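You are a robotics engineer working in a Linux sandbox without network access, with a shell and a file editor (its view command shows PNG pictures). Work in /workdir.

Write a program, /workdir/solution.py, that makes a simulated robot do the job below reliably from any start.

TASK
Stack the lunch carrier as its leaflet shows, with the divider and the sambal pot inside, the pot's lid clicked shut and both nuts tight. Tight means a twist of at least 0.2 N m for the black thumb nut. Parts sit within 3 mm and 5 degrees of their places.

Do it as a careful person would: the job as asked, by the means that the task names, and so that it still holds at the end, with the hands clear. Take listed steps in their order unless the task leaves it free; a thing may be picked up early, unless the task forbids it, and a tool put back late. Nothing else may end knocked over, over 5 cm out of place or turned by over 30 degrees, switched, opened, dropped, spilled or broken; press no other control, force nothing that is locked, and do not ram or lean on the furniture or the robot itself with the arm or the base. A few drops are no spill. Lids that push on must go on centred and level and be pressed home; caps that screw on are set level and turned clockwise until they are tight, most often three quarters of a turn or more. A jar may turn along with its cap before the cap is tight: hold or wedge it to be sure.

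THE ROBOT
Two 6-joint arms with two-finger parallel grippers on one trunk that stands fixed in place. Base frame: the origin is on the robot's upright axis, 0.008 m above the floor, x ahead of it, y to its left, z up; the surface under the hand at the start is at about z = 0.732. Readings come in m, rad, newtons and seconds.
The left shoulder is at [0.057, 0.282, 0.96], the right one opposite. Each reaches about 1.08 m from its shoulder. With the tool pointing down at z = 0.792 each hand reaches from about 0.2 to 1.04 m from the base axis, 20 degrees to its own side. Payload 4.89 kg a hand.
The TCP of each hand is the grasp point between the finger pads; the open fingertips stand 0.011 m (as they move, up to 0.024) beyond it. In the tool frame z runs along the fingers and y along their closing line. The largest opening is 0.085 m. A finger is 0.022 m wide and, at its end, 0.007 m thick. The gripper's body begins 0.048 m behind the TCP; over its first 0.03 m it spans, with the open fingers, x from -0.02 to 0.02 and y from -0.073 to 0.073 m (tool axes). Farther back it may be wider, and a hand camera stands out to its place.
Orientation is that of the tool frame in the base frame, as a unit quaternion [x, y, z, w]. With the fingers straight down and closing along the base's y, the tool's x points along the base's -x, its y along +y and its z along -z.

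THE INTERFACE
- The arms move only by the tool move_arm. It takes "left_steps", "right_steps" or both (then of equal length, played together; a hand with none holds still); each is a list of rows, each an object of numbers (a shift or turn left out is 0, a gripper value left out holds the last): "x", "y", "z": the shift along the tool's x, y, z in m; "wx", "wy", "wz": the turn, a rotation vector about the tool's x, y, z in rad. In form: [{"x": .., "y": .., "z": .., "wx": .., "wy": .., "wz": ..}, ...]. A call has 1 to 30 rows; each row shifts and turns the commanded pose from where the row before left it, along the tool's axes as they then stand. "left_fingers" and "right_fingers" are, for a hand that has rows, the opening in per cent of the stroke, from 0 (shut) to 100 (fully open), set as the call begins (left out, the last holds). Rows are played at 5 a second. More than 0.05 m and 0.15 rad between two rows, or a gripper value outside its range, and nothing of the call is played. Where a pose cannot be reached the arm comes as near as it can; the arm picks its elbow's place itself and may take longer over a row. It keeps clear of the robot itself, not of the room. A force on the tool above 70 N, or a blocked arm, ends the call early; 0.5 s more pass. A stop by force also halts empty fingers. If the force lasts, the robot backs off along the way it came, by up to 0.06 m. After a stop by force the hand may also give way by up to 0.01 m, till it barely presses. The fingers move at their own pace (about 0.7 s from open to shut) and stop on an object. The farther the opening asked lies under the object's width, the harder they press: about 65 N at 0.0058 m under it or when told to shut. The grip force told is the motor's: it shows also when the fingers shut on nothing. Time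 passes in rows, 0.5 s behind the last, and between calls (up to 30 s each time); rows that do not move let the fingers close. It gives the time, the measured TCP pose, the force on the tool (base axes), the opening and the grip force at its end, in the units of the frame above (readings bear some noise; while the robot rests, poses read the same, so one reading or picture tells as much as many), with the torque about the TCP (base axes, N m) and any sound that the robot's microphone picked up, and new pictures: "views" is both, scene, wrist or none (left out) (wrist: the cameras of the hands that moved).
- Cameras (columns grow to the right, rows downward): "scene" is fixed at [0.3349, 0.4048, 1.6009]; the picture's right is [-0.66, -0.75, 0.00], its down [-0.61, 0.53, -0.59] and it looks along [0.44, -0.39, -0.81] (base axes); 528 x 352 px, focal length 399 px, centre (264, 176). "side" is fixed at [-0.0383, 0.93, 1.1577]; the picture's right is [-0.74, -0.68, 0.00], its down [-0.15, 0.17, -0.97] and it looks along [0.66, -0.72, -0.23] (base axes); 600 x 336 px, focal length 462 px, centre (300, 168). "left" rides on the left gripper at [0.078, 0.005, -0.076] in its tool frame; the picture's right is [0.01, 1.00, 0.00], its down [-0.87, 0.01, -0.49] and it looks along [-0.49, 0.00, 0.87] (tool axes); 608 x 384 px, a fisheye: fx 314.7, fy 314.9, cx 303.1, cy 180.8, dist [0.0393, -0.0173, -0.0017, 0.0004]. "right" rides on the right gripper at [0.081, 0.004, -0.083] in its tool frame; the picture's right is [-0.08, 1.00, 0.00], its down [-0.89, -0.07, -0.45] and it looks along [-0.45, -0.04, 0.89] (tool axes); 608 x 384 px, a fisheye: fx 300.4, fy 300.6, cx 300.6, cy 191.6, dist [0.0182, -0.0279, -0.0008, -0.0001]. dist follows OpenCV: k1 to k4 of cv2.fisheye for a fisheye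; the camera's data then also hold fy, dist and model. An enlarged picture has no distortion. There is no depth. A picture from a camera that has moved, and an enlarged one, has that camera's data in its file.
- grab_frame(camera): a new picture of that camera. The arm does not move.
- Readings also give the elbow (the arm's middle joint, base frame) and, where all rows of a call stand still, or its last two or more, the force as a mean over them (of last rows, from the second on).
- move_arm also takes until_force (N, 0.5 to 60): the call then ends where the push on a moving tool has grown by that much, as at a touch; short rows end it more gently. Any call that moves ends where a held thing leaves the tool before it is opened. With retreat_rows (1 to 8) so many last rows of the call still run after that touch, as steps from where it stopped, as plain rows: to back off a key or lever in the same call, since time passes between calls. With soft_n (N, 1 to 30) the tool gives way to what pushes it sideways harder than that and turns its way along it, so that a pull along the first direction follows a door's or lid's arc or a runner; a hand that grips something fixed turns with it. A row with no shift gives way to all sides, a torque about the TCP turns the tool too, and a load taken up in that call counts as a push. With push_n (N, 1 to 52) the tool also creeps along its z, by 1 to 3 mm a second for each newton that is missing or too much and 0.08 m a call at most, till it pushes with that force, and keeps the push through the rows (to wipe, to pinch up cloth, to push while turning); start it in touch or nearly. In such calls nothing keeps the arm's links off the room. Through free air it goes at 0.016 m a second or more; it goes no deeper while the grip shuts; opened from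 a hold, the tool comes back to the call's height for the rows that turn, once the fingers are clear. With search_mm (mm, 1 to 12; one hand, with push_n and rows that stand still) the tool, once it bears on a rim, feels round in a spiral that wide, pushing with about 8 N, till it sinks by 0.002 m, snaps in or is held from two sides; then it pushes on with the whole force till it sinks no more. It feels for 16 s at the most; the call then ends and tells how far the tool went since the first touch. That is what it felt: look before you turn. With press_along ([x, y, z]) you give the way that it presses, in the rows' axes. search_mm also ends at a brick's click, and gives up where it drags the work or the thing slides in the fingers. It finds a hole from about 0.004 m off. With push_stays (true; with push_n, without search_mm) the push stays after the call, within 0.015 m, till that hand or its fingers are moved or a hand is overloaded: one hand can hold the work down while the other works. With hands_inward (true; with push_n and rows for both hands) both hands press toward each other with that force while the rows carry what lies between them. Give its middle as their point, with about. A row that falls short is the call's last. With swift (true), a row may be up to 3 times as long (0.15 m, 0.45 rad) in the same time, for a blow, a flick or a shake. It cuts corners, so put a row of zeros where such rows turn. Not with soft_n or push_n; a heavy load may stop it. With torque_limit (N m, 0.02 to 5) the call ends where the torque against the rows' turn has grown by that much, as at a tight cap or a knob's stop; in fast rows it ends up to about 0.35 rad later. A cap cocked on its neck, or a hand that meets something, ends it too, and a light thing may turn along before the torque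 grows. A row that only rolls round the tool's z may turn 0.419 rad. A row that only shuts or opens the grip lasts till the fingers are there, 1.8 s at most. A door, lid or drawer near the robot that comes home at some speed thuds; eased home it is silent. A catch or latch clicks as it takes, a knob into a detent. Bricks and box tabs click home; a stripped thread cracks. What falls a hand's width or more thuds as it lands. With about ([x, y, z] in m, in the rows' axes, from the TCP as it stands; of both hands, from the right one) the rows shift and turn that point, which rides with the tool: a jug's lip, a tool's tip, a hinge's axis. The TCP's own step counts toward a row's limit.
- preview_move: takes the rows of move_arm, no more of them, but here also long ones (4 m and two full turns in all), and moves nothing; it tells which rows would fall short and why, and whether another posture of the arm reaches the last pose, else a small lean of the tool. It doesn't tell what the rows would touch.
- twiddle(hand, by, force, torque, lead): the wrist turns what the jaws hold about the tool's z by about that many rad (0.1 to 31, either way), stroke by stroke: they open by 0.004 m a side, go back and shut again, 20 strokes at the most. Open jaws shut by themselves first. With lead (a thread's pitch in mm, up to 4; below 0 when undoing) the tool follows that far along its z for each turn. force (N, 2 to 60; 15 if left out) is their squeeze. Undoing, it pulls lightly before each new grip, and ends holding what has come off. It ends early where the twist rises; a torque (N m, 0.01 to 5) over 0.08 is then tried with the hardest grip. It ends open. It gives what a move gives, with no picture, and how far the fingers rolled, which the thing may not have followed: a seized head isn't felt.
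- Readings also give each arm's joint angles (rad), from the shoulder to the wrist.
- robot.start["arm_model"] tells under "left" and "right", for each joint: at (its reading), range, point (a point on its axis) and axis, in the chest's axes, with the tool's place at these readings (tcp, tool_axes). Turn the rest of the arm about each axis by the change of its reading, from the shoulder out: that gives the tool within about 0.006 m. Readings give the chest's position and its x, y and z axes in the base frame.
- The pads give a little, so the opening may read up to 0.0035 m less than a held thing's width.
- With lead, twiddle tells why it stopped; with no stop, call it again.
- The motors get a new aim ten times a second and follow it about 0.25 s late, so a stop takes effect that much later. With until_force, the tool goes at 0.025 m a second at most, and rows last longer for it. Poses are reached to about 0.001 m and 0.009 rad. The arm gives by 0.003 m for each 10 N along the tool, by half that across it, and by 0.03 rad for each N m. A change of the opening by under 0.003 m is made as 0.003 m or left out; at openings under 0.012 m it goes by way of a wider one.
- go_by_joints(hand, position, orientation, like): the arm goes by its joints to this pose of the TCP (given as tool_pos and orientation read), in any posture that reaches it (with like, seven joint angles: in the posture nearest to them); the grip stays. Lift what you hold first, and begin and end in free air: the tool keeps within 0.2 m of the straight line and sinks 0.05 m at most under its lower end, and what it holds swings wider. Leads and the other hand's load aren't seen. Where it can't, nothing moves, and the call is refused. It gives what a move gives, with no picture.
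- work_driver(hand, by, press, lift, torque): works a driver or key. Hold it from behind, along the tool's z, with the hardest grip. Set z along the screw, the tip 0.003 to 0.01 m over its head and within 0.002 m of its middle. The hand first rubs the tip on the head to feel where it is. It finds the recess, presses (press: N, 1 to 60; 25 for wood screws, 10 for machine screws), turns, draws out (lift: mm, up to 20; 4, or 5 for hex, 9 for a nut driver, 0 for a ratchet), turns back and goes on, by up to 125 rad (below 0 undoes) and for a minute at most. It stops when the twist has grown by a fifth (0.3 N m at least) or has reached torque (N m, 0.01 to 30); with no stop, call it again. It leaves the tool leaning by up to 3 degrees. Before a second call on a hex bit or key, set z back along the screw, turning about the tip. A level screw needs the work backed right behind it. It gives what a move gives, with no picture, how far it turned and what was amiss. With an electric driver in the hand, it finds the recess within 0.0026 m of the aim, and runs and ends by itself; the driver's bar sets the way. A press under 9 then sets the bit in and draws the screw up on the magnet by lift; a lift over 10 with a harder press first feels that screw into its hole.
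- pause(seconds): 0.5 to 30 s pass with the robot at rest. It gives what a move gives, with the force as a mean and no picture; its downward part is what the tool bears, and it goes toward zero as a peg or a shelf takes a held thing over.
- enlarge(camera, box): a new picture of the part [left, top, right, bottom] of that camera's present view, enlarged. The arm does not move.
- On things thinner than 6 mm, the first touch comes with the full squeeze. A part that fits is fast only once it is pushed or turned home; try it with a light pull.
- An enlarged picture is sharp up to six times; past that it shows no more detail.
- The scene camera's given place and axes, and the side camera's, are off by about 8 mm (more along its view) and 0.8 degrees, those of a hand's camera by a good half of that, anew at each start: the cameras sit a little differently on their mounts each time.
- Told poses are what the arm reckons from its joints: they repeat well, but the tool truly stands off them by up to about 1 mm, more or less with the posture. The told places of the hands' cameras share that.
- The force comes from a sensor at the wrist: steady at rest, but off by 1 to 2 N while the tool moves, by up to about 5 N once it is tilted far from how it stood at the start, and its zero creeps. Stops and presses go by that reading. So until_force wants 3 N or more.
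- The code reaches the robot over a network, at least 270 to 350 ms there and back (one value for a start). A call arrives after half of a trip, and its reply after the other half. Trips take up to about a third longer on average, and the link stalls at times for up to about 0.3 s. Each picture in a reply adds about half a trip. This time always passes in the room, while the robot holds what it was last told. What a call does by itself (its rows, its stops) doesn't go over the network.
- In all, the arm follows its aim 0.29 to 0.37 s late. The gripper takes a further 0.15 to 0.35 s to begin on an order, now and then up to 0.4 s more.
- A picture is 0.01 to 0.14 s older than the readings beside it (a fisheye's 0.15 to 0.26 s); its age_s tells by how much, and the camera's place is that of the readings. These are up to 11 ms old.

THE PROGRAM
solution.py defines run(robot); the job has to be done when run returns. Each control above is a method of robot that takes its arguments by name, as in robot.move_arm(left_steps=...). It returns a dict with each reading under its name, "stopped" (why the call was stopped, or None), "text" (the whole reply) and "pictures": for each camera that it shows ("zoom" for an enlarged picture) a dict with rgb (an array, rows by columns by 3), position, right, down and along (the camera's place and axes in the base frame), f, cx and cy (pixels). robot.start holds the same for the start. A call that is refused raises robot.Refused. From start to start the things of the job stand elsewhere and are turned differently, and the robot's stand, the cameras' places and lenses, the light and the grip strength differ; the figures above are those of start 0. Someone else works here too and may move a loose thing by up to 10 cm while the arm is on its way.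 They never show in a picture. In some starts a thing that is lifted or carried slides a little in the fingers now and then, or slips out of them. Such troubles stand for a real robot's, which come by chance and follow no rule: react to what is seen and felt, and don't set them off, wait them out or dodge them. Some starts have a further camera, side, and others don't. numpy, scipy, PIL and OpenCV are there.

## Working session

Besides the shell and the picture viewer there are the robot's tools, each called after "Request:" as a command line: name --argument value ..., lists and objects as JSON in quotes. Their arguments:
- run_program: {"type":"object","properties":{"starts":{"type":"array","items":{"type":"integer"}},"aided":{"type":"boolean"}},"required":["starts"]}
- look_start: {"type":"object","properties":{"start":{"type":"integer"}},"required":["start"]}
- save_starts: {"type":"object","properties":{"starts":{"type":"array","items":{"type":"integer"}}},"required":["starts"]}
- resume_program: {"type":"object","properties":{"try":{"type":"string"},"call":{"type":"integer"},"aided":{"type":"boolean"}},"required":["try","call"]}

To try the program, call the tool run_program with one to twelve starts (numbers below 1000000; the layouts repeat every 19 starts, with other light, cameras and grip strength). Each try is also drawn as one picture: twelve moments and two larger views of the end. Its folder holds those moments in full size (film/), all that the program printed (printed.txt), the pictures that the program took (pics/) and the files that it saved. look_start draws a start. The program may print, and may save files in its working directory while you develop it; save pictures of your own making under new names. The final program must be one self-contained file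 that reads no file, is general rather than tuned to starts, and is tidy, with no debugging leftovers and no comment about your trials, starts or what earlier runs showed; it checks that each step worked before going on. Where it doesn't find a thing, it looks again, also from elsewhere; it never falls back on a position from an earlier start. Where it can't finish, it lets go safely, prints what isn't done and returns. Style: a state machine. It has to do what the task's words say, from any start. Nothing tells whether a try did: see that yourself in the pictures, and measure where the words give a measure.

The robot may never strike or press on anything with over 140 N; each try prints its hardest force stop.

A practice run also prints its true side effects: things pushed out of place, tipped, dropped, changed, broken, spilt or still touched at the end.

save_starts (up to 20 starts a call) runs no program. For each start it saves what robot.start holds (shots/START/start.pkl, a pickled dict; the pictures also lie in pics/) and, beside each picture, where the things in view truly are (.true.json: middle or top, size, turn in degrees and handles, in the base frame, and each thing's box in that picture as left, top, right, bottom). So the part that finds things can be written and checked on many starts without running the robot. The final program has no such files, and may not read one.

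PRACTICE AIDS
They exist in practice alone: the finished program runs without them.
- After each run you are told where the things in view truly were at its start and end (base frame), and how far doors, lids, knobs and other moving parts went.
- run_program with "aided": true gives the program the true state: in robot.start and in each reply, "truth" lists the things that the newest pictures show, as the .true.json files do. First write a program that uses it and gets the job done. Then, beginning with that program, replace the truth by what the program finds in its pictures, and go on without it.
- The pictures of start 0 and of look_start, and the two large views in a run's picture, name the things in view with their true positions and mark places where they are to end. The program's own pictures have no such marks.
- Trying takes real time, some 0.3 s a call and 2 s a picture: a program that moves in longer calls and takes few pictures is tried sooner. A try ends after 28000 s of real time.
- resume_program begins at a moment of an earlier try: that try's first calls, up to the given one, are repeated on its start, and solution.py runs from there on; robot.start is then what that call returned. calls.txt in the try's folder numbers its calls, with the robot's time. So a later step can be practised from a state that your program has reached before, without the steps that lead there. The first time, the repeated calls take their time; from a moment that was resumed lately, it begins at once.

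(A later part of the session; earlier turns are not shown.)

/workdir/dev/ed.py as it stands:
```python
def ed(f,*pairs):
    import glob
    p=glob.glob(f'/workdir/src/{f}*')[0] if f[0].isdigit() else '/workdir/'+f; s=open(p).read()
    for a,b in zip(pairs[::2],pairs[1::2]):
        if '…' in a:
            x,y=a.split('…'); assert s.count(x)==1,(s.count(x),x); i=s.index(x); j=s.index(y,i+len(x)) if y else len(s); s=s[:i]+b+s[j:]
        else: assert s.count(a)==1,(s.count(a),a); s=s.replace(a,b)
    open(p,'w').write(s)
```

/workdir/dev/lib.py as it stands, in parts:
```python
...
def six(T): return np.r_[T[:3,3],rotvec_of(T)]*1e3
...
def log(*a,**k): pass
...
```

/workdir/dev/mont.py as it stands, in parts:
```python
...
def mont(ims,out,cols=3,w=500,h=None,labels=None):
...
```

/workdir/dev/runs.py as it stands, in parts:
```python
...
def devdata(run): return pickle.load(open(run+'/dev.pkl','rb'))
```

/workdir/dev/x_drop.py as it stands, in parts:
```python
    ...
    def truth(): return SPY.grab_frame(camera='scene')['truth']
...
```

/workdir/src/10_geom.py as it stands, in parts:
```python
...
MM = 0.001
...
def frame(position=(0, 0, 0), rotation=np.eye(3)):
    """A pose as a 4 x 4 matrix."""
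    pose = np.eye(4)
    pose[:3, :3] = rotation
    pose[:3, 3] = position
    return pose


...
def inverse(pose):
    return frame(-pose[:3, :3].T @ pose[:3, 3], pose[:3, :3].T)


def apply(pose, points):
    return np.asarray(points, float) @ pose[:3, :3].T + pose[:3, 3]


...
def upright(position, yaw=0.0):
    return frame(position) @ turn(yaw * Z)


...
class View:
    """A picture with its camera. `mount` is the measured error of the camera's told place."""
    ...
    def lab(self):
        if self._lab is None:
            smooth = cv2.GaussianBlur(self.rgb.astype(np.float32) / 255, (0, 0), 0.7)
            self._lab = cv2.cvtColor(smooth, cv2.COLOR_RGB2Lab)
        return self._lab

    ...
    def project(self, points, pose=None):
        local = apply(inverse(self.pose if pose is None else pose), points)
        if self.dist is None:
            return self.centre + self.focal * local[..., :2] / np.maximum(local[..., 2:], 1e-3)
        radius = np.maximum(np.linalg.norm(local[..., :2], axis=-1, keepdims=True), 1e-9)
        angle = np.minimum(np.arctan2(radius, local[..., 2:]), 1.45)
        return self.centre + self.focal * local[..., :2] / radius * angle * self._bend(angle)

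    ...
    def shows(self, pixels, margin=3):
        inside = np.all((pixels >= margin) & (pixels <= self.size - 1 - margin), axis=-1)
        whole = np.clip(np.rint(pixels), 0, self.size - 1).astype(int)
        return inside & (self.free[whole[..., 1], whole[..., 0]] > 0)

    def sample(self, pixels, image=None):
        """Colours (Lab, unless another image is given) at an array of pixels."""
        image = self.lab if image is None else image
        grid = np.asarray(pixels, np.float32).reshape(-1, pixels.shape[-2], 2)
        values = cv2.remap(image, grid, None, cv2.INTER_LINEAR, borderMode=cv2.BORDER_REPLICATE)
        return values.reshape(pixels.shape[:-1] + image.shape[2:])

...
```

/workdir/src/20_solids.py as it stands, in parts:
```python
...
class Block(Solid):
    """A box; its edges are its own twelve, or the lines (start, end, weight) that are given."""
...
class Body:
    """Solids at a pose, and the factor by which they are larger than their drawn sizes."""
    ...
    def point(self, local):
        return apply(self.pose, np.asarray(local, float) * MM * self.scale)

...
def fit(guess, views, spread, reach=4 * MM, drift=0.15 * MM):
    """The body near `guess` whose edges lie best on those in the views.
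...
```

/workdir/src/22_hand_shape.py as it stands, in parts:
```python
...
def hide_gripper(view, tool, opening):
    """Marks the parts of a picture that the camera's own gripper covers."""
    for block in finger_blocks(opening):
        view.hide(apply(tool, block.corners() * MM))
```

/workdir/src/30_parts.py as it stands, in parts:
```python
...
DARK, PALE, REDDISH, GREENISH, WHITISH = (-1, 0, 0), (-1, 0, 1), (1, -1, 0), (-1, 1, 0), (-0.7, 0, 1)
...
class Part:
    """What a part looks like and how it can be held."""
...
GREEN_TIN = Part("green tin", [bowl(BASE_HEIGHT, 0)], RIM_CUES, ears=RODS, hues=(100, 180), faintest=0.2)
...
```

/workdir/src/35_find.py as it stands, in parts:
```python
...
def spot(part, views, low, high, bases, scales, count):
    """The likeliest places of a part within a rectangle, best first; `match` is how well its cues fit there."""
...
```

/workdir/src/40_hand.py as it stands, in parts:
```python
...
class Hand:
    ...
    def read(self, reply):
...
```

```bash
cd /workdir && . dev/env; f() { dev/lg 22 56 "^\[$1 " "^\[$2 " "$3" | awk 'NR<6 || NR%10<2' | cut -c1-150; echo; }; f 547 626 left_steps; f 327 410 left_steps; f 427 500 right_steps
```

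```text
[547 1240s] . {left: 3} [886.9 78.5 975.8] F[0.0 -0.4 0.2] T[0.04 0.06 0.01] o36.1 g0.1 
[548 1242s] . {left: 9 until_force: 4.0} [886.8 78.3 949.5] F[-0.5 -0.6 0.5] T[0.07 -0.03 0.02] o36.1 g0.1 
[554 1259s] . {left: 11 torque_limit: 0.35 f: 0.0} [885.3 80.9 950.5] F[1.5 -0.2 1.5] T[0.12 0.02 0.03] o27.7 g51.6 
[555 1262s] . {left: 6 f: 41.59} [885.7 78. 949.8] F[0.1 -0.8 0.1] T[0.09 0.06 0.01] o35.7 g0.1 
[556 1265s] . {left: 11 torque_limit: 0.35 f: 0.0} [884.8 81.3 950.4] F[1.6 -0.6 1.3] T[-0.07 0.01 0.0] o28.9 g52.2 
[561 1280s] . {left: 6 f: 41.59} [885.1 79.6 950.] F[0.3 -0.5 0.4] T[0.04 0.09 0.01] o35.3 g0.1 
[562 1283s] . {left: 11 torque_limit: 0.35 f: 0.0} [884.1 82.8 950.8] F[2.1 0.4 2.3] T[-0.29 0.14 0.05] o29.6 g52.6 
[571 1310s] . {left: 6 f: 41.59} [883. 81.3 950.6] F[0.1 -1.0 0.3] T[0.12 0.05 0.01] o35.7 g0.2 
[572 1314s] . {left: 11 torque_limit: 0.35 f: 0.0} [881.9 85.3 950.5] F[2.7 0.2 1.9] T[0.04 0.1 0.06] o29.6 g51.7 
[581 1341s] . {left: 6 f: 41.59} [880.7 83.6 950.3] F[0.5 -0.4 0.1] T[0.04 0.11 0.02] o35.7 g0.0 
[582 1344s] . {left: 11 torque_limit: 0.35 f: 0.0} [880. 87.1 950.9] F[2.6 1.3 1.4] T[-0.13 0.08 0.06] o28.5 g51.7 
[591 1371s] . {left: 6 f: 41.59} [878.4 85.4 950.1] F[0.4 -0.5 0.5] T[0.05 0.1 0.02] o35.7 g0.2 
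[592 1375s] . {left: 11 torque_limit: 0.35 f: 0.0} [878.3 88.8 950.8] F[2.8 0.3 1.2] T[0.08 -0.04 0.06] o28.5 g52.3 
[601 1402s] . {left: 6 f: 41.59} [877.4 88.1 950.4] F[0.1 -0.9 0.2] T[0.1 0.07 0.02] o35.3 g0.1 
[603 1407s] . {left: 11 torque_limit: 0.35 f: 0.0} [876.8 91.4 950.3] F[1.7 0.6 1.9] T[-0.13 -0.07 0.08] o29.6 g51.1 
[612 1434s] . {left: 6 f: 41.59} [875.8 90.1 949.7] F[0.1 -0.9 -0.1] T[0.13 0.06 0.01] o36.1 g0.1 
[613 1438s] . {left: 11 torque_limit: 0.35 f: 0.0} [874.4 93.6 950.4] F[2.8 -1.0 1.9] T[0.16 0.04 0.11] o29.6 g52.0 
[622 1465s] . {left: 2 f: 41.59} [873.2 90.8 951.1] F[0.3 -0.2 -0.1] T[0.01 0.07 -0.01] o35.3 g0.0 
[625 1469s] . {left: 2 f: 0.0} [873.7 89.5 950.7] F[5.1 -7.2 0.2] T[0.08 -0.02 1.16] o28.1 g51.7 

[327 673s] . {left: 3} [886.6 82.2 974.1] F[0.2 -0.2 -0.6] T[0.01 0.03 0.0] o36.1 g0.0 
[328 675s] . {left: 9 until_force: 4.0} [887.7 82.1 949.2] F[0.3 -0.6 -0.3] T[0.08 0.05 0.02] o36.1 g0.1 
[334 692s] . {left: 6 torque_limit: 0.35 f: 0.0} [887.2 83.9 949.2] F[2.9 0.4 0.1] T[0.03 0.08 0.02] o28.9 g51.9 
[335 694s] . {left: 6 f: 41.59} [887.5 82.6 949.5] F[-0.1 -0.5 -0.4] T[0.05 -0.02 0.0] o35.3 g0.0 
[336 697s] . {left: 6 torque_limit: 0.35 f: 0.0} [887. 84. 948.5] F[2.3 0.4 -0.1] T[0.04 0.03 0.01] o29.6 g51.1 
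[341 710s] . {left: 6 f: 41.59} [886.3 82.5 949.7] F[0.2 -0.1 -0.2] T[0.02 0.05 0.0] o35.7 g0.0 
[342 712s] . {left: 6 torque_limit: 0.35 f: 0.0} [886.8 84. 949.3] F[1.6 0.5 1.6] T[0.03 0.03 0.01] o28.5 g52.0 
[351 735s] . {left: 6 f: 41.59} [886.5 82.2 948.6] F[0.3 -0.3 0.0] T[0.05 0.06 0.01] o35.7 g0.1 
[352 737s] . {left: 6 torque_limit: 0.35 f: 0.0} [886.2 84.1 949.] F[1.8 0.7 0.1] T[0.03 0.05 0.01] o29.3 g52.0 
[361 761s] . {left: 6 f: 41.59} [885.8 82.3 949.5] F[0.4 -0.1 -0.1] T[0.0 0.07 0.0] o36.1 g0.0 
[362 763s] . {left: 6 torque_limit: 0.35 f: 0.0} [885.6 84.2 949.1] F[1.9 1.5 0.1] T[-0.05 0.08 0.01] o29.6 g51.5 
[371 786s] . {left: 6 f: 41.59} [884.8 82.6 949.1] F[-0.2 -0.1 0.2] T[0.0 -0.01 -0.01] o35.3 g0.0 
[372 788s] . {left: 6 torque_limit: 0.35 f: 0.0} [885.3 84.2 949.8] F[2.7 2.7 1.6] T[0.05 0.07 0.03] o29.3 g51.7 
[382 813s] . {left: 6 f: 41.59} [884.7 82.5 949.2] F[0.0 -0.4 0.2] T[0.04 0.01 0.01] o35.3 g0.1 
[383 816s] . {left: 6 torque_limit: 0.35 f: 0.0} [884.5 85.1 950.6] F[2.0 2.8 2.7] T[-0.01 0.09 0.02] o28.1 g51.8 
[392 842s] . {left: 6 f: 41.59} [883.7 81.9 949.2] F[-0.3 -0.1 -0.1] T[0.02 -0.01 0.0] o35.7 g0.1 
[393 844s] . {left: 6 torque_limit: 0.35 f: 0.0} [884. 84.2 949.1] F[2.0 2.4 0.3] T[0.04 -0.02 0.03] o28.9 g51.7 
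[402 868s] . {left: 6 f: 41.59} [883.8 82.5 948.8] F[-0.1 -0.5 0.1] T[0.07 -0.01 0.01] o35.3 g0.1 
[403 871s] . {left: 6 torque_limit: 0.35 f: 0.0} [883.9 84.1 948.9] F[2.7 2.0 0.1] T[0.1 0.14 0.04] o29.6 g51.8 

[427 936s] . {right: 9 until_force: 4.0} [739.1 36. 947.2] F[-0.1 0.2 1.2] T[-0.01 -0.01 0.04] o36.1 g0.1 
[433 954s] . {right: 5 torque_limit: 0.35 f: 0.0} [738.3 36.8 947.] F[1.2 0.7 1.0] T[0.02 -0.02 0.03] o29.3 g51.4 
[434 956s] . {right: 5 f: 41.59} [738.7 36.4 947.3] F[-0.1 -0.4 0.4] T[0.05 -0.01 0.03] o36.1 g0.0 
[435 959s] . {right: 5 torque_limit: 0.35 f: 0.0} [738.3 36.7 947.] F[0.3 1.0 1.4] T[-0.07 -0.12 0.01] o28.1 g51.4 
[436 961s] . {right: 5 f: 41.59} [738.4 35.9 947.] F[0.0 1.0 0.2] T[-0.15 0.01 0.01] o35.7 g0.1 
[441 973s] . {right: 5 torque_limit: 0.35 f: 0.0} [738.3 36.8 947.8] F[-2.2 1.8 -0.5] T[-0.13 -0.04 0.01] o29.3 g51.6 
[442 975s] . {right: 5 f: 41.59} [738.3 35.9 947.5] F[-0.9 0.0 -0.1] T[-0.01 -0.11 0.01] o35.7 g0.0 
[451 996s] . {right: 5 torque_limit: 0.35 f: 0.0} [738.3 36.5 947.7] F[-1.6 1.3 0.7] T[-0.07 0.01 0.04] o28.5 g52.2 
[452 999s] . {right: 5 f: 41.59} [738.5 36. 947.6] F[-0.3 0.6 0.4] T[-0.1 -0.04 0.02] o36.1 g0.3 
[461 1020s] . {right: 5 torque_limit: 0.35 f: 0.0} [738.6 36.4 947.9] F[1.2 0.6 2.6] T[-0.23 -0.06 0.02] o29.6 g51.5 
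[462 1022s] . {right: 5 f: 41.59} [738.1 36.4 947.7] F[0.3 0.5 -0.4] T[-0.06 0.06 0.01] o35.3 g0.1 
[471 1047s] . {right: 21 torque_limit: 0.35 f: 0.0} [738.1 36.5 947.6] F[0.9 0.9 0.3] T[-0.24 -0.14 0.0] o28.1 g51.8 
[472 1049s] . {right: 5 f: 41.59} [738. 36. 947.9] F[-0.9 1.4 -0.7] T[-0.19 -0.13 0.02] o35.7 g0.0 
[481 1087s] . {right: 21 torque_limit: 0.35 f: 0.0} [738.3 36. 947.5] F[-3.2 -0.2 0.0] T[-0.03 -0.14 0.02] o29.3 g52.0 
[482 1089s] . {right: 5 f: 41.59} [738.8 36. 947.9] F[-0.3 0.7 -0.1] T[-0.1 -0.03 0.02] o35.0 g0.1 
[491 1127s] . {right: 21 torque_limit: 0.35 f: 0.0} [738.5 36.2 947.5] F[-2.5 1.5 0.3] T[-0.37 -0.11 0.03] o29.3 g51.9 
[492 1129s] . {right: 5 f: 41.59} [738.5 36.7 947.7] F[-0.8 0.5 0.5] T[-0.07 -0.09 0.03] o35.3 g0.0 
```

```bash
cd /workdir && . dev/env; cat dev/mont.py; ls runs/022_start48/pics | grep png | head -24 | tr '\n' ' '; python - <<'E'
import cv2,glob
from mont import mont
fs=sorted(glob.glob('/workdir/runs/022_start48/pics/*_left.png'))[:5]+['/workdir/runs/022_start48/pics/000_scene.png']+sorted(glob.glob('/workdir/runs/022_start48/pics/*_right.png'))[:5]
mont([cv2.imread(f) for f in fs],'/tmp/v/a.png',3,440,labels=[f[-14:] for f in fs])
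E
```

```text
import sys,cv2,numpy as np
def mont(ims,out,cols=3,w=500,h=None,labels=None):
    L=[]
    for i,im in enumerate(ims):
        if isinstance(im,str): im=cv2.imread(im)
        if h is None: h=int(w*im.shape[0]/im.shape[1])
        s=min(w/im.shape[1],h/im.shape[0]); r=cv2.resize(im,None,fx=s,fy=s,interpolation=cv2.INTER_AREA if s<1 else cv2.INTER_CUBIC)[:h,:w]
        t=np.zeros((h,w,3),np.uint8); t[:r.shape[0],:r.shape[1]]=r
        if labels: cv2.putText(t,str(labels[i]),(3,14),0,0.5,(0,0,0),3);cv2.putText(t,str(labels[i]),(3,14),0,0.5,(0,255,255),1)
        L.append(t)
    while len(L)%cols: L.append(np.zeros_like(L[0]))
    cv2.imwrite(out,np.vstack([np.hstack(L[i:i+cols]) for i in range(0,len(L),cols)]))
if __name__=='__main__':
    mont(sys.argv[4:],sys.argv[1],int(sys.argv[2]),int(sys.argv[3]),labels=[a.split('/')[-1] for a in sys.argv[4:]])
000_left.png 000_right.png 000_scene.png 000_side.png 003_left.png 006_left.png 008_left.png 011_left.png 012_zoom.png 014_zoom.png 017_zoom.png 020_zoom.png 022_zoom.png 026_right.png 028_right.png 031_right.png 034_right.png 035_zoom.png 037_zoom.png 040_zoom.png 043_zoom.png 045_zoom.png 048_zoom.png 050_zoom.png 
```

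View /tmp/v/a.png

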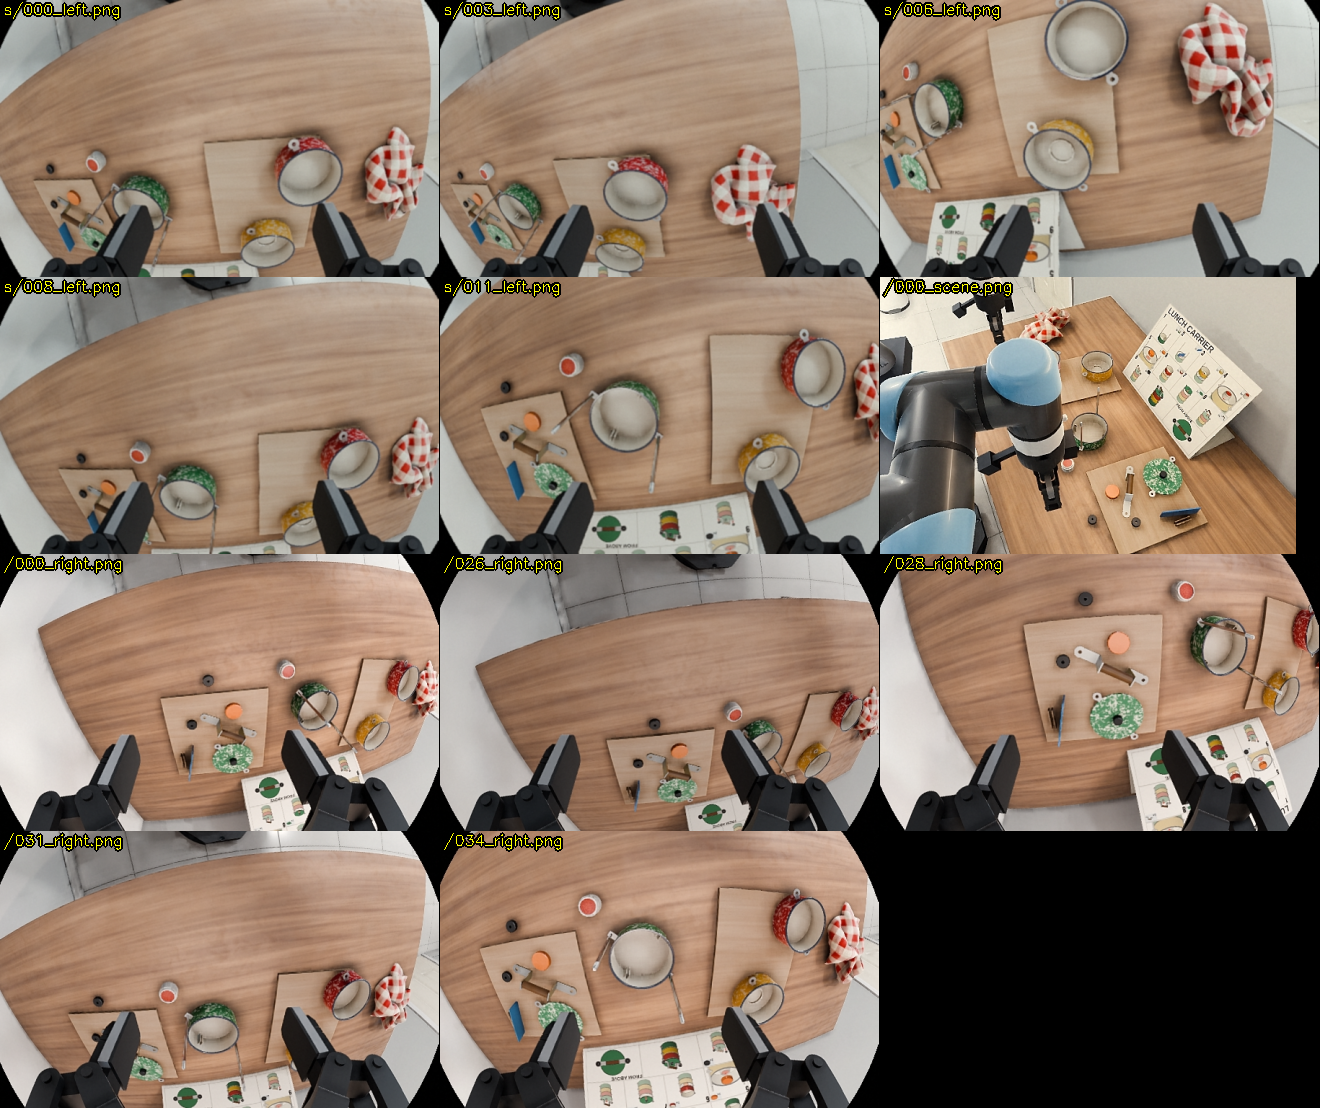

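```bash
cd /workdir && . dev/env; cat dev/lib.py dev/runs.py; python - <<'E'
import json,glob
from runs import *
import numpy as np
T=json.load(open('dev/truth.json'))
for k,v in (T.items() if isinstance(T,dict) else enumerate(T)):
    v=v if isinstance(v,list) else list(v.values())
    c=[t for t in v if t['name']=='green tin'][0]
    print(k,c['centre'],[{a:b for a,b in t.items() if a not in('name','box')} for t in v if 'leaf' in t['name']])
E
ls shots | wc -l; sed -n '/^class Level/,/^def /p' src/25_calib.py; sed -n '/^class Block/,/^class Body/p' src/20_solids.py
```

```text
import sys,glob,pickle,json,time
sys.path.insert(0,'/workdir/dev')
from mont import mont
for _f in sorted(glob.glob('/workdir/src/*.py')): exec(compile(open(_f).read(),_f,'exec'))
np.set_printoptions(precision=2,suppress=True,linewidth=200)
def six(T): return np.r_[T[:3,3],rotvec_of(T)]*1e3
STARTS=[0]+list(range(20,38))
def data(s): return pickle.load(open(glob.glob(f'/workdir/runs/00[56]_start{s}/data.pkl')[0],'rb'))
def mkview(d,M=np.eye(4),hide=True):
    v=View(d['pic'],M)
    if hide: hide_gripper(v,d['tool'],d['opening'])
    return v
def draw(view,bodies,crop=True,gamma=.7,size=608,pad=15,mask=False):
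    im=(255*(view.rgb[...,::-1]/255)**gamma).astype(np.uint8)
    if mask: im[view.free==0,2]=160
    P=[b.outline(view)[1] for b in bodies]; lo=np.zeros(2);hi=view.size-1.
    if crop and sum(map(len,P)): A=np.vstack(P);lo=A.min(0)-pad;hi=A.max(0)+pad
    k=size/max(hi-lo)
    im=cv2.warpAffine(im,np.array([[k,0,-k*lo[0]],[0,k,-k*lo[1]]]),(size,size),flags=cv2.INTER_CUBIC)
    for px,c in zip(P,[(0,255,0),(255,0,255),(0,0,255),(255,255,0)]*5):
        for p in (px-lo)*k: cv2.circle(im,(int(p[0]*16),int(p[1]*16)),10,c,-1,cv2.LINE_AA,4)
    return im
def sharp(b,views,w=.2e-3):
    e=edge_equations(b,views,1e-3)
    if e is None: return 0
    return np.average(np.max(e[2]*np.exp(-.5*(e[1]/np.maximum(w,.5*e[4][:,None]))**2),1),weights=e[3])
def learn(dims,make,items,keys,steps=(.4,.25,.12),reach=1.2e-3,drift=.15e-3):
    """items: [body,views,spread,arg]; coordinate search of dims with refits"""
    def score(keep=False):
        t=0
        for it in items:
            b=fit(Body(make(*it[3:]),it[0].pose,it[0].scale),it[1],it[2],reach,drift); t+=b.match
            if keep: it[0]=b
        return t/len(items)
    best=score(True)
    for st in steps:
        for k in keys:
            v=dims[k]; f={0:score()}
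            for i in (-1,1): dims[k]=v+i*st; f[i]=score()
            while True:
                i=max(f,key=f.get)
                if (i-1 in f and i+1 in f) or abs(i)>5: break
                j=i+np.sign(i); dims[k]=v+j*st; f[j]=score()
            d=(f[i+1]-f[i-1])/(2*(2*f[i]-f[i-1]-f[i+1])+1e-9) if abs(i)<=5 else 0
            dims[k]=round(float(v+(i+d)*st),2); best=score(True)
        print(round(best,3),{k:dims[k] for k in keys},flush=True)
def true_scale(T): return (T['red tin']['size'][0]+T['carrying handle']['size'][0]+sum(T['lid board']['size'][:2])+T['green tin']['size'][0]+T['green tin']['size'][2])/1.258
def true_pose(T,n): return upright([*T[n]['centre'][:2],T[n]['foot_top_z'][0]+(.005 if T[n]['tilt'] else 0)],np.radians(T[n]['yaw']))
from runs import *
def log(*a,**k): pass
note=log
def noteviews(run,n):
    V=[]
    for num,pose,rec,_ in n['views']:
        f=picfile(run,num);p=json.load(open(f[:-3]+'json'));p['rgb']=cv2.imread(f)[...,::-1]
        v=View(p);v.pose=pose;hide_gripper(v,rec[1],rec[2]);v.tool=rec[1];v.opening=rec[2];V.append(v)
    return V
import glob,pickle,json,cv2,os
def rundir(r): return glob.glob(f'/workdir/runs/{int(r.split("_")[0]):03d}_*start{r.split("_")[1]}')[0] if '_' in r else glob.glob(f'/workdir/runs/{int(r):03d}_*')[0]
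def picfile(run,num):
    calls=[int(l.split()[0]) for l in open(run+'/calls.txt') if l.split()[-1] in('enlarge','grab_frame')]
    files=sorted((f for f in glob.glob(run+'/pics/*.png') if '/000_' not in f),key=lambda f:int(os.path.basename(f).split('_')[0]))
    return files[calls.index(num)-len(calls)]
def devdata(run): return pickle.load(open(run+'/dev.pkl','rb'))
20
class Level:
    """A regular grid on a horizontal plane; a view sampled on it looks as if taken from straight above."""

    def __init__(self, low, high, z, step):
        self.low, self.z, self.step = np.asarray(low, float)[:2], z, step
        xs, ys = np.meshgrid(np.arange(low[0], high[0], step), np.arange(low[1], high[1], step))
        self.points = np.dstack([xs, ys, np.full_like(xs, z)])

    def place(self, cells):
        cells = np.asarray(cells, float)
        return np.concatenate([self.low + cells * self.step, np.full(cells.shape[:-1] + (1,), self.z)], axis=-1)

    def picture(self, view, image=None):
        pixels = view.project(self.points)
        return view.sample(pixels, image), view.shows(pixels)


def cross_rays(eye_a, rays_a, eye_b, rays_b):
class Block(Solid):
    """A box; its edges are its own twelve, or the lines (start, end, weight) that are given."""

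    def __init__(self, low, high, weight=1.0, lines=None, **placing):
        super().__init__(**placing)
        self.low, self.high = np.minimum(low, high), np.maximum(low, high)
        if lines is None:
            corners = self.own_corners()
            lines = [(a, b, weight) for i, a in enumerate(corners) for b in corners[:i] if np.sum(a != b) == 1]
        self.lines = [self.line(*line) for line in lines]

    def own_edges(self, eye):
        return self.lines

    def own_covers(self, points, rays):
        ways = (np.array([self.low, self.high])[:, None] - points) / (rays + 1e-12)
        return ways.max(axis=0).min(axis=1) > np.maximum(ways.min(axis=0).max(axis=1), 0) + 0.2

    def distances(self, points):
        points = apply(self.back, points)
        return np.linalg.norm(np.maximum(np.maximum(self.low - points, points - self.high), 0), axis=1)

    def own_corners(self):
        return np.array([np.where([i & 1, i & 2, i & 4], self.high, self.low) for i in range(8)], float)

    def own_cloud(self):
        axes = [np.linspace(low, high, 2 + int((high - low) / 7)) for low, high in zip(self.low, self.high)]
        return np.stack(np.meshgrid(*axes), axis=-1).reshape(-1, 3)


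class Body:Traceback (most recent call last):
  File "<stdin>", line 7, in <module>
KeyError: 'name'
```

```bash
cd /workdir && . dev/env; python - <<'E'
import json,glob
from runs import *
import numpy as np
seen={}
for r in sorted(glob.glob('runs/0[12]*start*')):
    try: d=devdata(r)['truth']
    except Exception: continue
    s=int(r.split('start')[-1])
    L=[t for k in sorted(d) for t in d[k] if 'leaf' in t['name']]
    C=[t for k in sorted(d) for t in d[k] if 'green tin' in t['name']]
    if L and s%19 not in seen: seen[s%19]=(L[0],C[0])
for k in sorted(seen): L,C=seen[k]; print(k,C['centre'],{a:b for a,b in L.items() if a not in('name','box','boxes')})
json.dump({k:v[0] for k,v in seen.items()},open('dev/leaf.json','w'))
print(sorted({int(r.split('start')[-1]) for r in glob.glob('runs/0*start*')}), sorted(map(int,os.listdir('shots'))))
E
sed -n '1,/^class Turned/p' src/20_solids.py
```

```text
0 [0.782, 0.053, 0.82] {'centre': [1.103, 0.123, 0.865], 'size': [0.42, 0.193, 0.265], 'yaw': -78.0, 'tilt': 0, 'foot_top_z': [0.732, 0.997]}
1 [0.626, 0.101, 0.836] {'centre': [0.898, 0.138, 0.88], 'size': [0.42, 0.193, 0.265], 'yaw': -86.0, 'tilt': 0, 'foot_top_z': [0.747, 1.012]}
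2 [0.771, 0.032, 0.843] {'centre': [1.042, -0.038, 0.879], 'size': [0.42, 0.193, 0.265], 'yaw': -95.0, 'tilt': 0, 'foot_top_z': [0.747, 1.012]}
3 [0.695, 0.03, 0.827] {'centre': [0.917, 0.054, 0.867], 'size': [0.42, 0.193, 0.265], 'yaw': -85.0, 'tilt': 0, 'foot_top_z': [0.735, 1.0]}
4 [0.775, 0.032, 0.829] {'centre': [0.987, 0.071, 0.867], 'size': [0.42, 0.193, 0.265], 'yaw': -80.0, 'tilt': 0, 'foot_top_z': [0.734, 1.0]}
5 [0.742, 0.056, 0.828] {'centre': [1.035, 0.058, 0.863], 'size': [0.42, 0.193, 0.265], 'yaw': -85.0, 'tilt': 0, 'foot_top_z': [0.73, 0.996]}
6 [0.784, -0.062, 0.843] {'centre': [1.016, -0.126, 0.882], 'size': [0.42, 0.193, 0.265], 'yaw': -102.0, 'tilt': 0, 'foot_top_z': [0.75, 1.015]}
7 [0.668, 0.025, 0.833] {'centre': [0.97, 0.039, 0.867], 'size': [0.42, 0.193, 0.265], 'yaw': -89.0, 'tilt': 0, 'foot_top_z': [0.735, 1.0]}
8 [0.727, 0.029, 0.832] {'centre': [0.961, 0.092, 0.877], 'size': [0.42, 0.193, 0.265], 'yaw': -82.0, 'tilt': 0, 'foot_top_z': [0.745, 1.01]}
9 [0.73, 0.043, 0.835] {'centre': [0.967, 0.081, 0.87], 'size': [0.42, 0.193, 0.265], 'yaw': -87.0, 'tilt': 0, 'foot_top_z': [0.737, 1.003]}
10 [0.762, -0.038, 0.833] {'centre': [1.078, 0.032, 0.873], 'size': [0.42, 0.193, 0.265], 'yaw': -79.0, 'tilt': 0, 'foot_top_z': [0.741, 1.006]}
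11 [0.83, -0.03, 0.842] {'centre': [1.06, 0.055, 0.879], 'size': [0.42, 0.193, 0.265], 'yaw': -75.0, 'tilt': 0, 'foot_top_z': [0.746, 1.012]}
12 [0.736, 0.059, 0.841] {'centre': [0.989, 0.058, 0.875], 'size': [0.42, 0.193, 0.265], 'yaw': -88.0, 'tilt': 0, 'foot_top_z': [0.742, 1.008]}
13 [0.767, 0.044, 0.836] {'centre': [0.994, 0.098, 0.88], 'size': [0.42, 0.193, 0.265], 'yaw': -79.0, 'tilt': 0, 'foot_top_z': [0.747, 1.012]}
14 [0.611, 0.052, 0.824] {'centre': [0.928, 0.054, 0.867], 'size': [0.42, 0.193, 0.265], 'yaw': -85.0, 'tilt': 0, 'foot_top_z': [0.735, 1.0]}
15 [0.811, -0.006, 0.822] {'centre': [1.017, 0.004, 0.866], 'size': [0.42, 0.193, 0.265], 'yaw': -93.0, 'tilt': 0, 'foot_top_z': [0.734, 0.999]}
16 [0.772, 0.076, 0.838] {'centre': [1.021, 0.14, 0.879], 'size': [0.42, 0.193, 0.265], 'yaw': -83.0, 'tilt': 0, 'foot_top_z': [0.746, 1.012]}
17 [0.715, 0.008, 0.843] {'centre': [0.951, -0.006, 0.877], 'size': [0.42, 0.193, 0.265], 'yaw': -95.0, 'tilt': 0, 'foot_top_z': [0.745, 1.01]}
18 [0.813, 0.059, 0.837] {'centre': [1.033, 0.079, 0.872], 'size': [0.42, 0.193, 0.265], 'yaw': -80.0, 'tilt': 0, 'foot_top_z': [0.739, 1.005]}
[0, 1, 3, 5, 8, 10, 11, 14, 17, 18, 19, 20, 21, 22, 23, 24, 25, 26, 27, 28, 29, 30, 31, 32, 33, 34, 35, 36, 37, 43, 45, 46, 47, 48, 50, 52, 53, 54, 56] [0, 1, 2, 3, 4, 5, 6, 7, 8, 9, 10, 11, 12, 13, 14, 15, 16, 17, 18, 19]

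# ---------------------------------------------------------------- solids (sizes in mm)

class Solid:
    """A piece of a part. Its edges are rows of point, tangent and weight."""

    def __init__(self, at=(0, 0, 0), rotvec=(0, 0, 0), spacing=3.0):
        self.pose = frame(at) @ turn(rotvec)
        self.back = inverse(self.pose)
        self.spacing = spacing

    def line(self, start, end, weight):
        start, end = np.asarray(start, float), np.asarray(end, float)
        count = max(1, round(np.linalg.norm(end - start) / self.spacing))
        share = (np.arange(count)[:, None] + 0.5) / count
        return np.hstack([start + share * (end - start), np.tile([*unit(end - start), weight], (count, 1))])

    def edges(self, eye):
        rows = np.vstack([np.zeros((0, 7))] + self.own_edges(apply(self.back, eye)))
        rows = rows[rows[:, 6] > 0]
        return np.hstack([apply(self.pose, rows[:, :3]), rows[:, 3:6] @ self.pose[:3, :3].T, rows[:, 6:]])

    def covers(self, points, eye):
        points = apply(self.back, points)
        return self.own_covers(points, unit(apply(self.back, eye) - points))

    def corners(self):
        return apply(self.pose, self.own_corners())

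    def cloud(self):
        return apply(self.pose, self.own_cloud())

    def moved(self, by):
        solid = copy(self)
        solid.pose = shifted(self.pose, by)
        solid.back = inverse(solid.pose)
        return solid


class Turned(Solid):
```

```bash
cd /workdir && . dev/env; cat > /tmp/leaf.py <<'E'
from lib import *
Lf=json.load(open('dev/leaf.json'))
ims=[];lab=[]
dirs={int(r.split('start')[-1]):r for r in sorted(glob.glob('runs/0*start*')) if os.path.exists(r+'/pics/000_scene.png')}
for s in range(20): dirs.setdefault(s,f'shots/{s}')
for s in sorted(dirs):
    L=Lf[str(s%19)];P=upright([*L['centre'][:2],L['foot_top_z'][0]],np.radians(L['yaw']+90))
    u,v=np.meshgrid(np.linspace(.23,-.23,230),np.linspace(.32,-.02,170))
    pts=apply(P,np.dstack([-.0965+v*np.sin(.47),u,v*np.cos(.47)]))
    best=None
    for f in glob.glob(dirs[s]+'/pics/000_s*.png')+glob.glob(dirs[s]+'/pics/s*.png'):
        p=json.load(open(f[:-3]+'json'));p['rgb']=cv2.imread(f);V=View(p);im=V.sample(V.project(pts),V.rgb)
        sc=(im.min(2)>140).mean()*V.shows(V.project(pts)).mean()*cv2.contourArea(V.project(pts[[0,0,-1,-1],[0,-1,-1,0]]).astype(np.float32))**.3
        if best is None or sc>best[0]: best=sc,im
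    if best: ims.append(best[1]);lab.append(s)
mont(ims,'/tmp/v/a.png',7,220,labels=lab);print(len(ims))
E
python /tmp/leaf.py
```

```text
48
```

View /tmp/v/a.png

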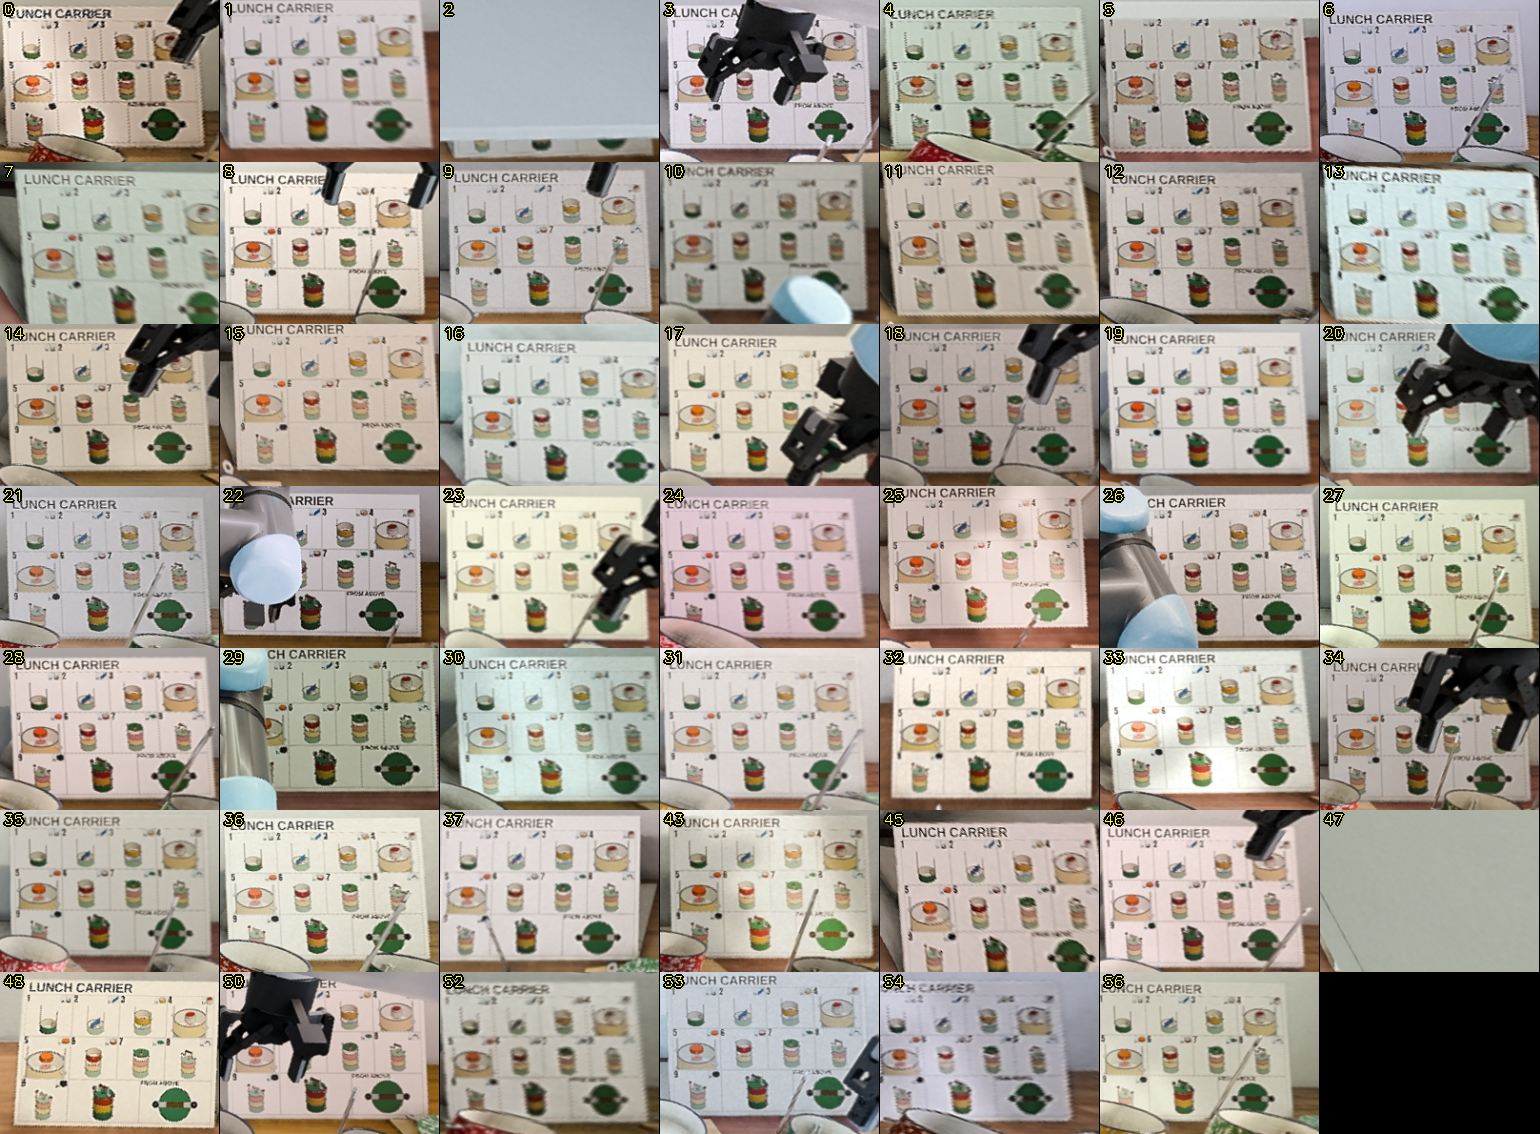

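```bash
cd /workdir && . dev/env; cat >> dev/lib.py <<'E'
def sweeps_of(run):
    """first sweep views of both hands with mounts, and the carrier"""
    D=devdata(run);S=[s for k,s in sorted(D['states'].items()) if s['carrier'] is not None and s['state']!='FIND_CARRIER'][0];out={}
    for h in ('left','right'):
        fs=sorted((f for f in glob.glob(f'{run}/pics/*_{h}.png') if '/000_' not in f),key=lambda f:int(os.path.basename(f).split('_')[0]))[:4];out[h]=[]
        for f in fs:
            p=json.load(open(f[:-3]+'json'));p['rgb']=cv2.imread(f)[...,::-1]
            v=View(p,S['hands'][h]['mount']);hide_gripper(v,v.told@inverse(S['hands'][h]['bracket']),.0855);out[h].append(v)
    return out,Body(GREEN_TIN.solids,*S['carrier'][:2])
def fresh_runs():
    d={}
    for r in sorted(glob.glob('/workdir/runs/0*_start*')):
        if int(os.path.basename(r)[:3])>=14 and os.path.exists(r+'/dev.pkl') and 'CALIBRATE' in open(r+'/log.txt').read(200): d[int(r.split('start')[-1])]=r
    return dict(sorted(d.items()))
E
python - <<'E'
from ed import ed
ed('35','    rim = 54\n','    rim = 2 + int(max(np.linalg.norm(pairs, axis=-1).max() for _, _, pairs in cues) * MM * scale / step)\n')
ed('30','LARGE_FIRST = [','''SHEET = Block((-210, 0, 0), (210, -1, 297), rotvec=0.47 * X)
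LEAFLET = Part(
    "leaflet", [SHEET],
    [(PALE, 0.25, [((x, -4, 7), (x, 8, 0)) for x in range(-200, 201, 40)])]
    + [(PALE, 0.25, [((side * 203, -z / 2, z), (side * 218, -z / 2, z)) for z in (7, 30) for side in (-1, 1)])],
    oblong=True)
LARGE_FIRST = [''')
E
cat > dev/t_leaf.py <<'E'
from lib import *
from multiprocessing import Pool
Lf=json.load(open('dev/leaf.json'))
def one(a):
    s,r=a;sw,car=sweeps_of(r);V=sw['left']+sw['right'];t=time.time()
    x,y,z=car.position
    b=spot(LEAFLET,V,(x+.07,y-.15),(x+.3,y+.15),[z],[1.0],2);m2=b[1].match;b=b[0];m=b.match;t=time.time()-t
    L=Lf[str(s%19)];P=upright([*L['centre'][:2],L['foot_top_z'][0]],np.radians(L['yaw']+180))@frame((0,.0965,0))
    f=fit(b,V,np.array([.005,.008,.001,0.0,0,.05,0]),12*MM)
    u,v=np.meshgrid(np.linspace(80,-20,100),np.linspace(100,0,100));pts=f.point(apply(SHEET.pose,np.dstack([u,0*u,v])))
    im=np.hstack([w.sample(w.project(pts),w.rgb)[...,::-1]*w.shows(w.project(pts))[...,None] for w in V[1::2]])
    return f'{s} m {m:.2f} {m2:.2f} t {t:.1f} {six(inverse(P)@b.pose)[[0,1,5]]} fit {f.match:.2f} {six(inverse(P)@f.pose)[[0,1,2,3,5]]}',im
R=Pool(8).map(one,fresh_runs().items())
print('\n'.join(r[0] for r in R));mont([r[1] for r in R],'/tmp/v/a.png',3,400,labels=[r[0].split()[0] for r in R])
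E
nproc; python dev/t_leaf.py
```

```text
1
0 m 0.85 0.66 t 3.1 [  7.19   2.21 -34.91] fit 0.77 [0.8  0.9  2.41 0.   8.31]
1 m 0.91 0.48 t 2.5 [-0.09 -0.31 17.45] fit 0.74 [ 0.2  -0.54  2.79  0.    4.29]
3 m 0.83 0.37 t 3.0 [0.78 0.44 0.  ] fit 0.77 [ 1.19 -1.18  1.36  0.   -7.41]
8 m 0.87 0.46 t 3.2 [-4.07  0.4  34.91] fit 0.78 [ 0.37 -0.7   1.45  0.    5.11]
11 m 0.82 0.47 t 3.1 [4.23 0.13 0.  ] fit 0.81 [ 0.07 -1.84  3.59  0.   -1.07]
18 m 0.74 0.42 t 2.7 [ 0.94 -5.09  0.  ] fit 0.79 [ 1.49 -0.76  3.36  0.   -0.46]
19 m 0.83 0.70 t 2.3 [  5.38   0.43 -34.91] fit 0.80 [-0.15  0.08  2.15  0.    5.58]
20 m 0.90 0.44 t 2.4 [-0.89 -1.14 17.45] fit 0.77 [-0.62 -1.46  3.02  0.    5.27]
21 m 0.81 0.40 t 3.0 [1.05 1.23 0.  ] fit 0.75 [-0.35 -0.81  1.41  0.   -1.24]
22 m 0.92 0.44 t 1.8 [5.08 2.05 0.  ] fit 0.78 [ 0.92 -0.41  1.17  0.   -5.2 ]
23 m 0.80 0.44 t 2.1 [ 3.81 -1.42  0.  ] fit 0.79 [ 1.25 -1.11  2.56  0.   -2.65]
24 m 0.80 0.42 t 2.7 [-0.21 -0.26  0.  ] fit 0.86 [ 0.77 -0.14  2.63  0.    2.59]
25 m 0.82 0.38 t 2.4 [-4.77 -1.19 34.91] fit 0.85 [ 0.4  -0.37  0.7   0.    0.86]
26 m 0.88 0.46 t 2.4 [  4.32   0.05 -17.45] fit 0.80 [-0.51  0.03  1.82  0.    5.9 ]
27 m 0.83 0.41 t 2.4 [-4.78 -0.18 34.91] fit 0.83 [-0.19 -0.11  0.55  0.    5.1 ]
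28 m 0.85 0.44 t 2.6 [-5.83 -1.38 34.91] fit 0.79 [ 0.07 -1.73  1.97  0.    6.53]
29 m 0.80 0.47 t 2.4 [-17.19  -3.17 -17.45] fit 0.81 [-21.11  -2.25   1.82   0.    -5.5 ]
30 m 0.84 0.50 t 3.3 [ 2.91 -1.38  0.  ] fit 0.83 [ 0.93 -1.7   0.08  0.   -0.35]
31 m 0.69 0.42 t 1.9 [-3.14 -6.06 52.36] fit 0.80 [ 0.86 -2.48  0.59  0.   -2.73]
32 m 0.83 0.49 t 2.5 [  4.72   0.05 -17.45] fit 0.81 [ 2.19 -0.13  1.68  0.   -6.45]
33 m 0.90 0.37 t 3.1 [2.82 0.17 0.  ] fit 0.76 [ 0.99 -2.12  0.65  0.    2.7 ]
36 m 0.80 0.34 t 2.3 [-0.5   0.52  0.  ] fit 0.73 [-0.37 -1.77 -1.4   0.    0.93]
37 m 0.75 0.39 t 2.9 [ 2.52 -3.79  0.  ] fit 0.74 [ 0.51 -0.41  2.75  0.    1.04]
43 m 0.86 0.42 t 1.2 [-1.72  0.01  0.  ] fit 0.85 [0.55 0.54 1.89 0.   1.02]
45 m 0.87 0.41 t 2.2 [  4.2    0.92 -17.45] fit 0.81 [-1.25 -0.81  1.98  0.    4.89]
46 m 0.86 0.44 t 2.0 [-4.28 -1.16 34.91] fit 0.82 [-0.08 -0.88  1.7   0.    5.23]
47 m 0.79 0.39 t 1.6 [ 0.44 -3.85 34.91] fit 0.69 [-0.13 -0.59  3.47  0.    4.69]
48 m 0.71 0.45 t 1.2 [-21.4   -2.23 -17.45] fit 0.56 [-22.04  -0.27   0.28   0.    -8.85]
50 m 0.71 0.46 t 3.0 [-2.42 -4.22 52.36] fit 0.80 [ 0.32 -0.24  2.4   0.   -3.55]
52 m 0.90 0.41 t 1.3 [0.68 2.44 0.  ] fit 0.75 [-0.75 -0.2   2.42  0.    4.11]
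53 m 0.71 0.38 t 1.3 [  5.31   0.02 -34.91] fit 0.73 [ 0.   -0.1   2.54  0.   -0.88]
54 m 0.86 0.42 t 2.7 [  3.82  -0.85 -34.91] fit 0.82 [ 0.93  0.47  2.62  0.   -3.45]
56 m 0.79 0.47 t 1.8 [ 3.24 -1.1   0.  ] fit 0.81 [1.29 0.16 3.38 0.   0.88]
```

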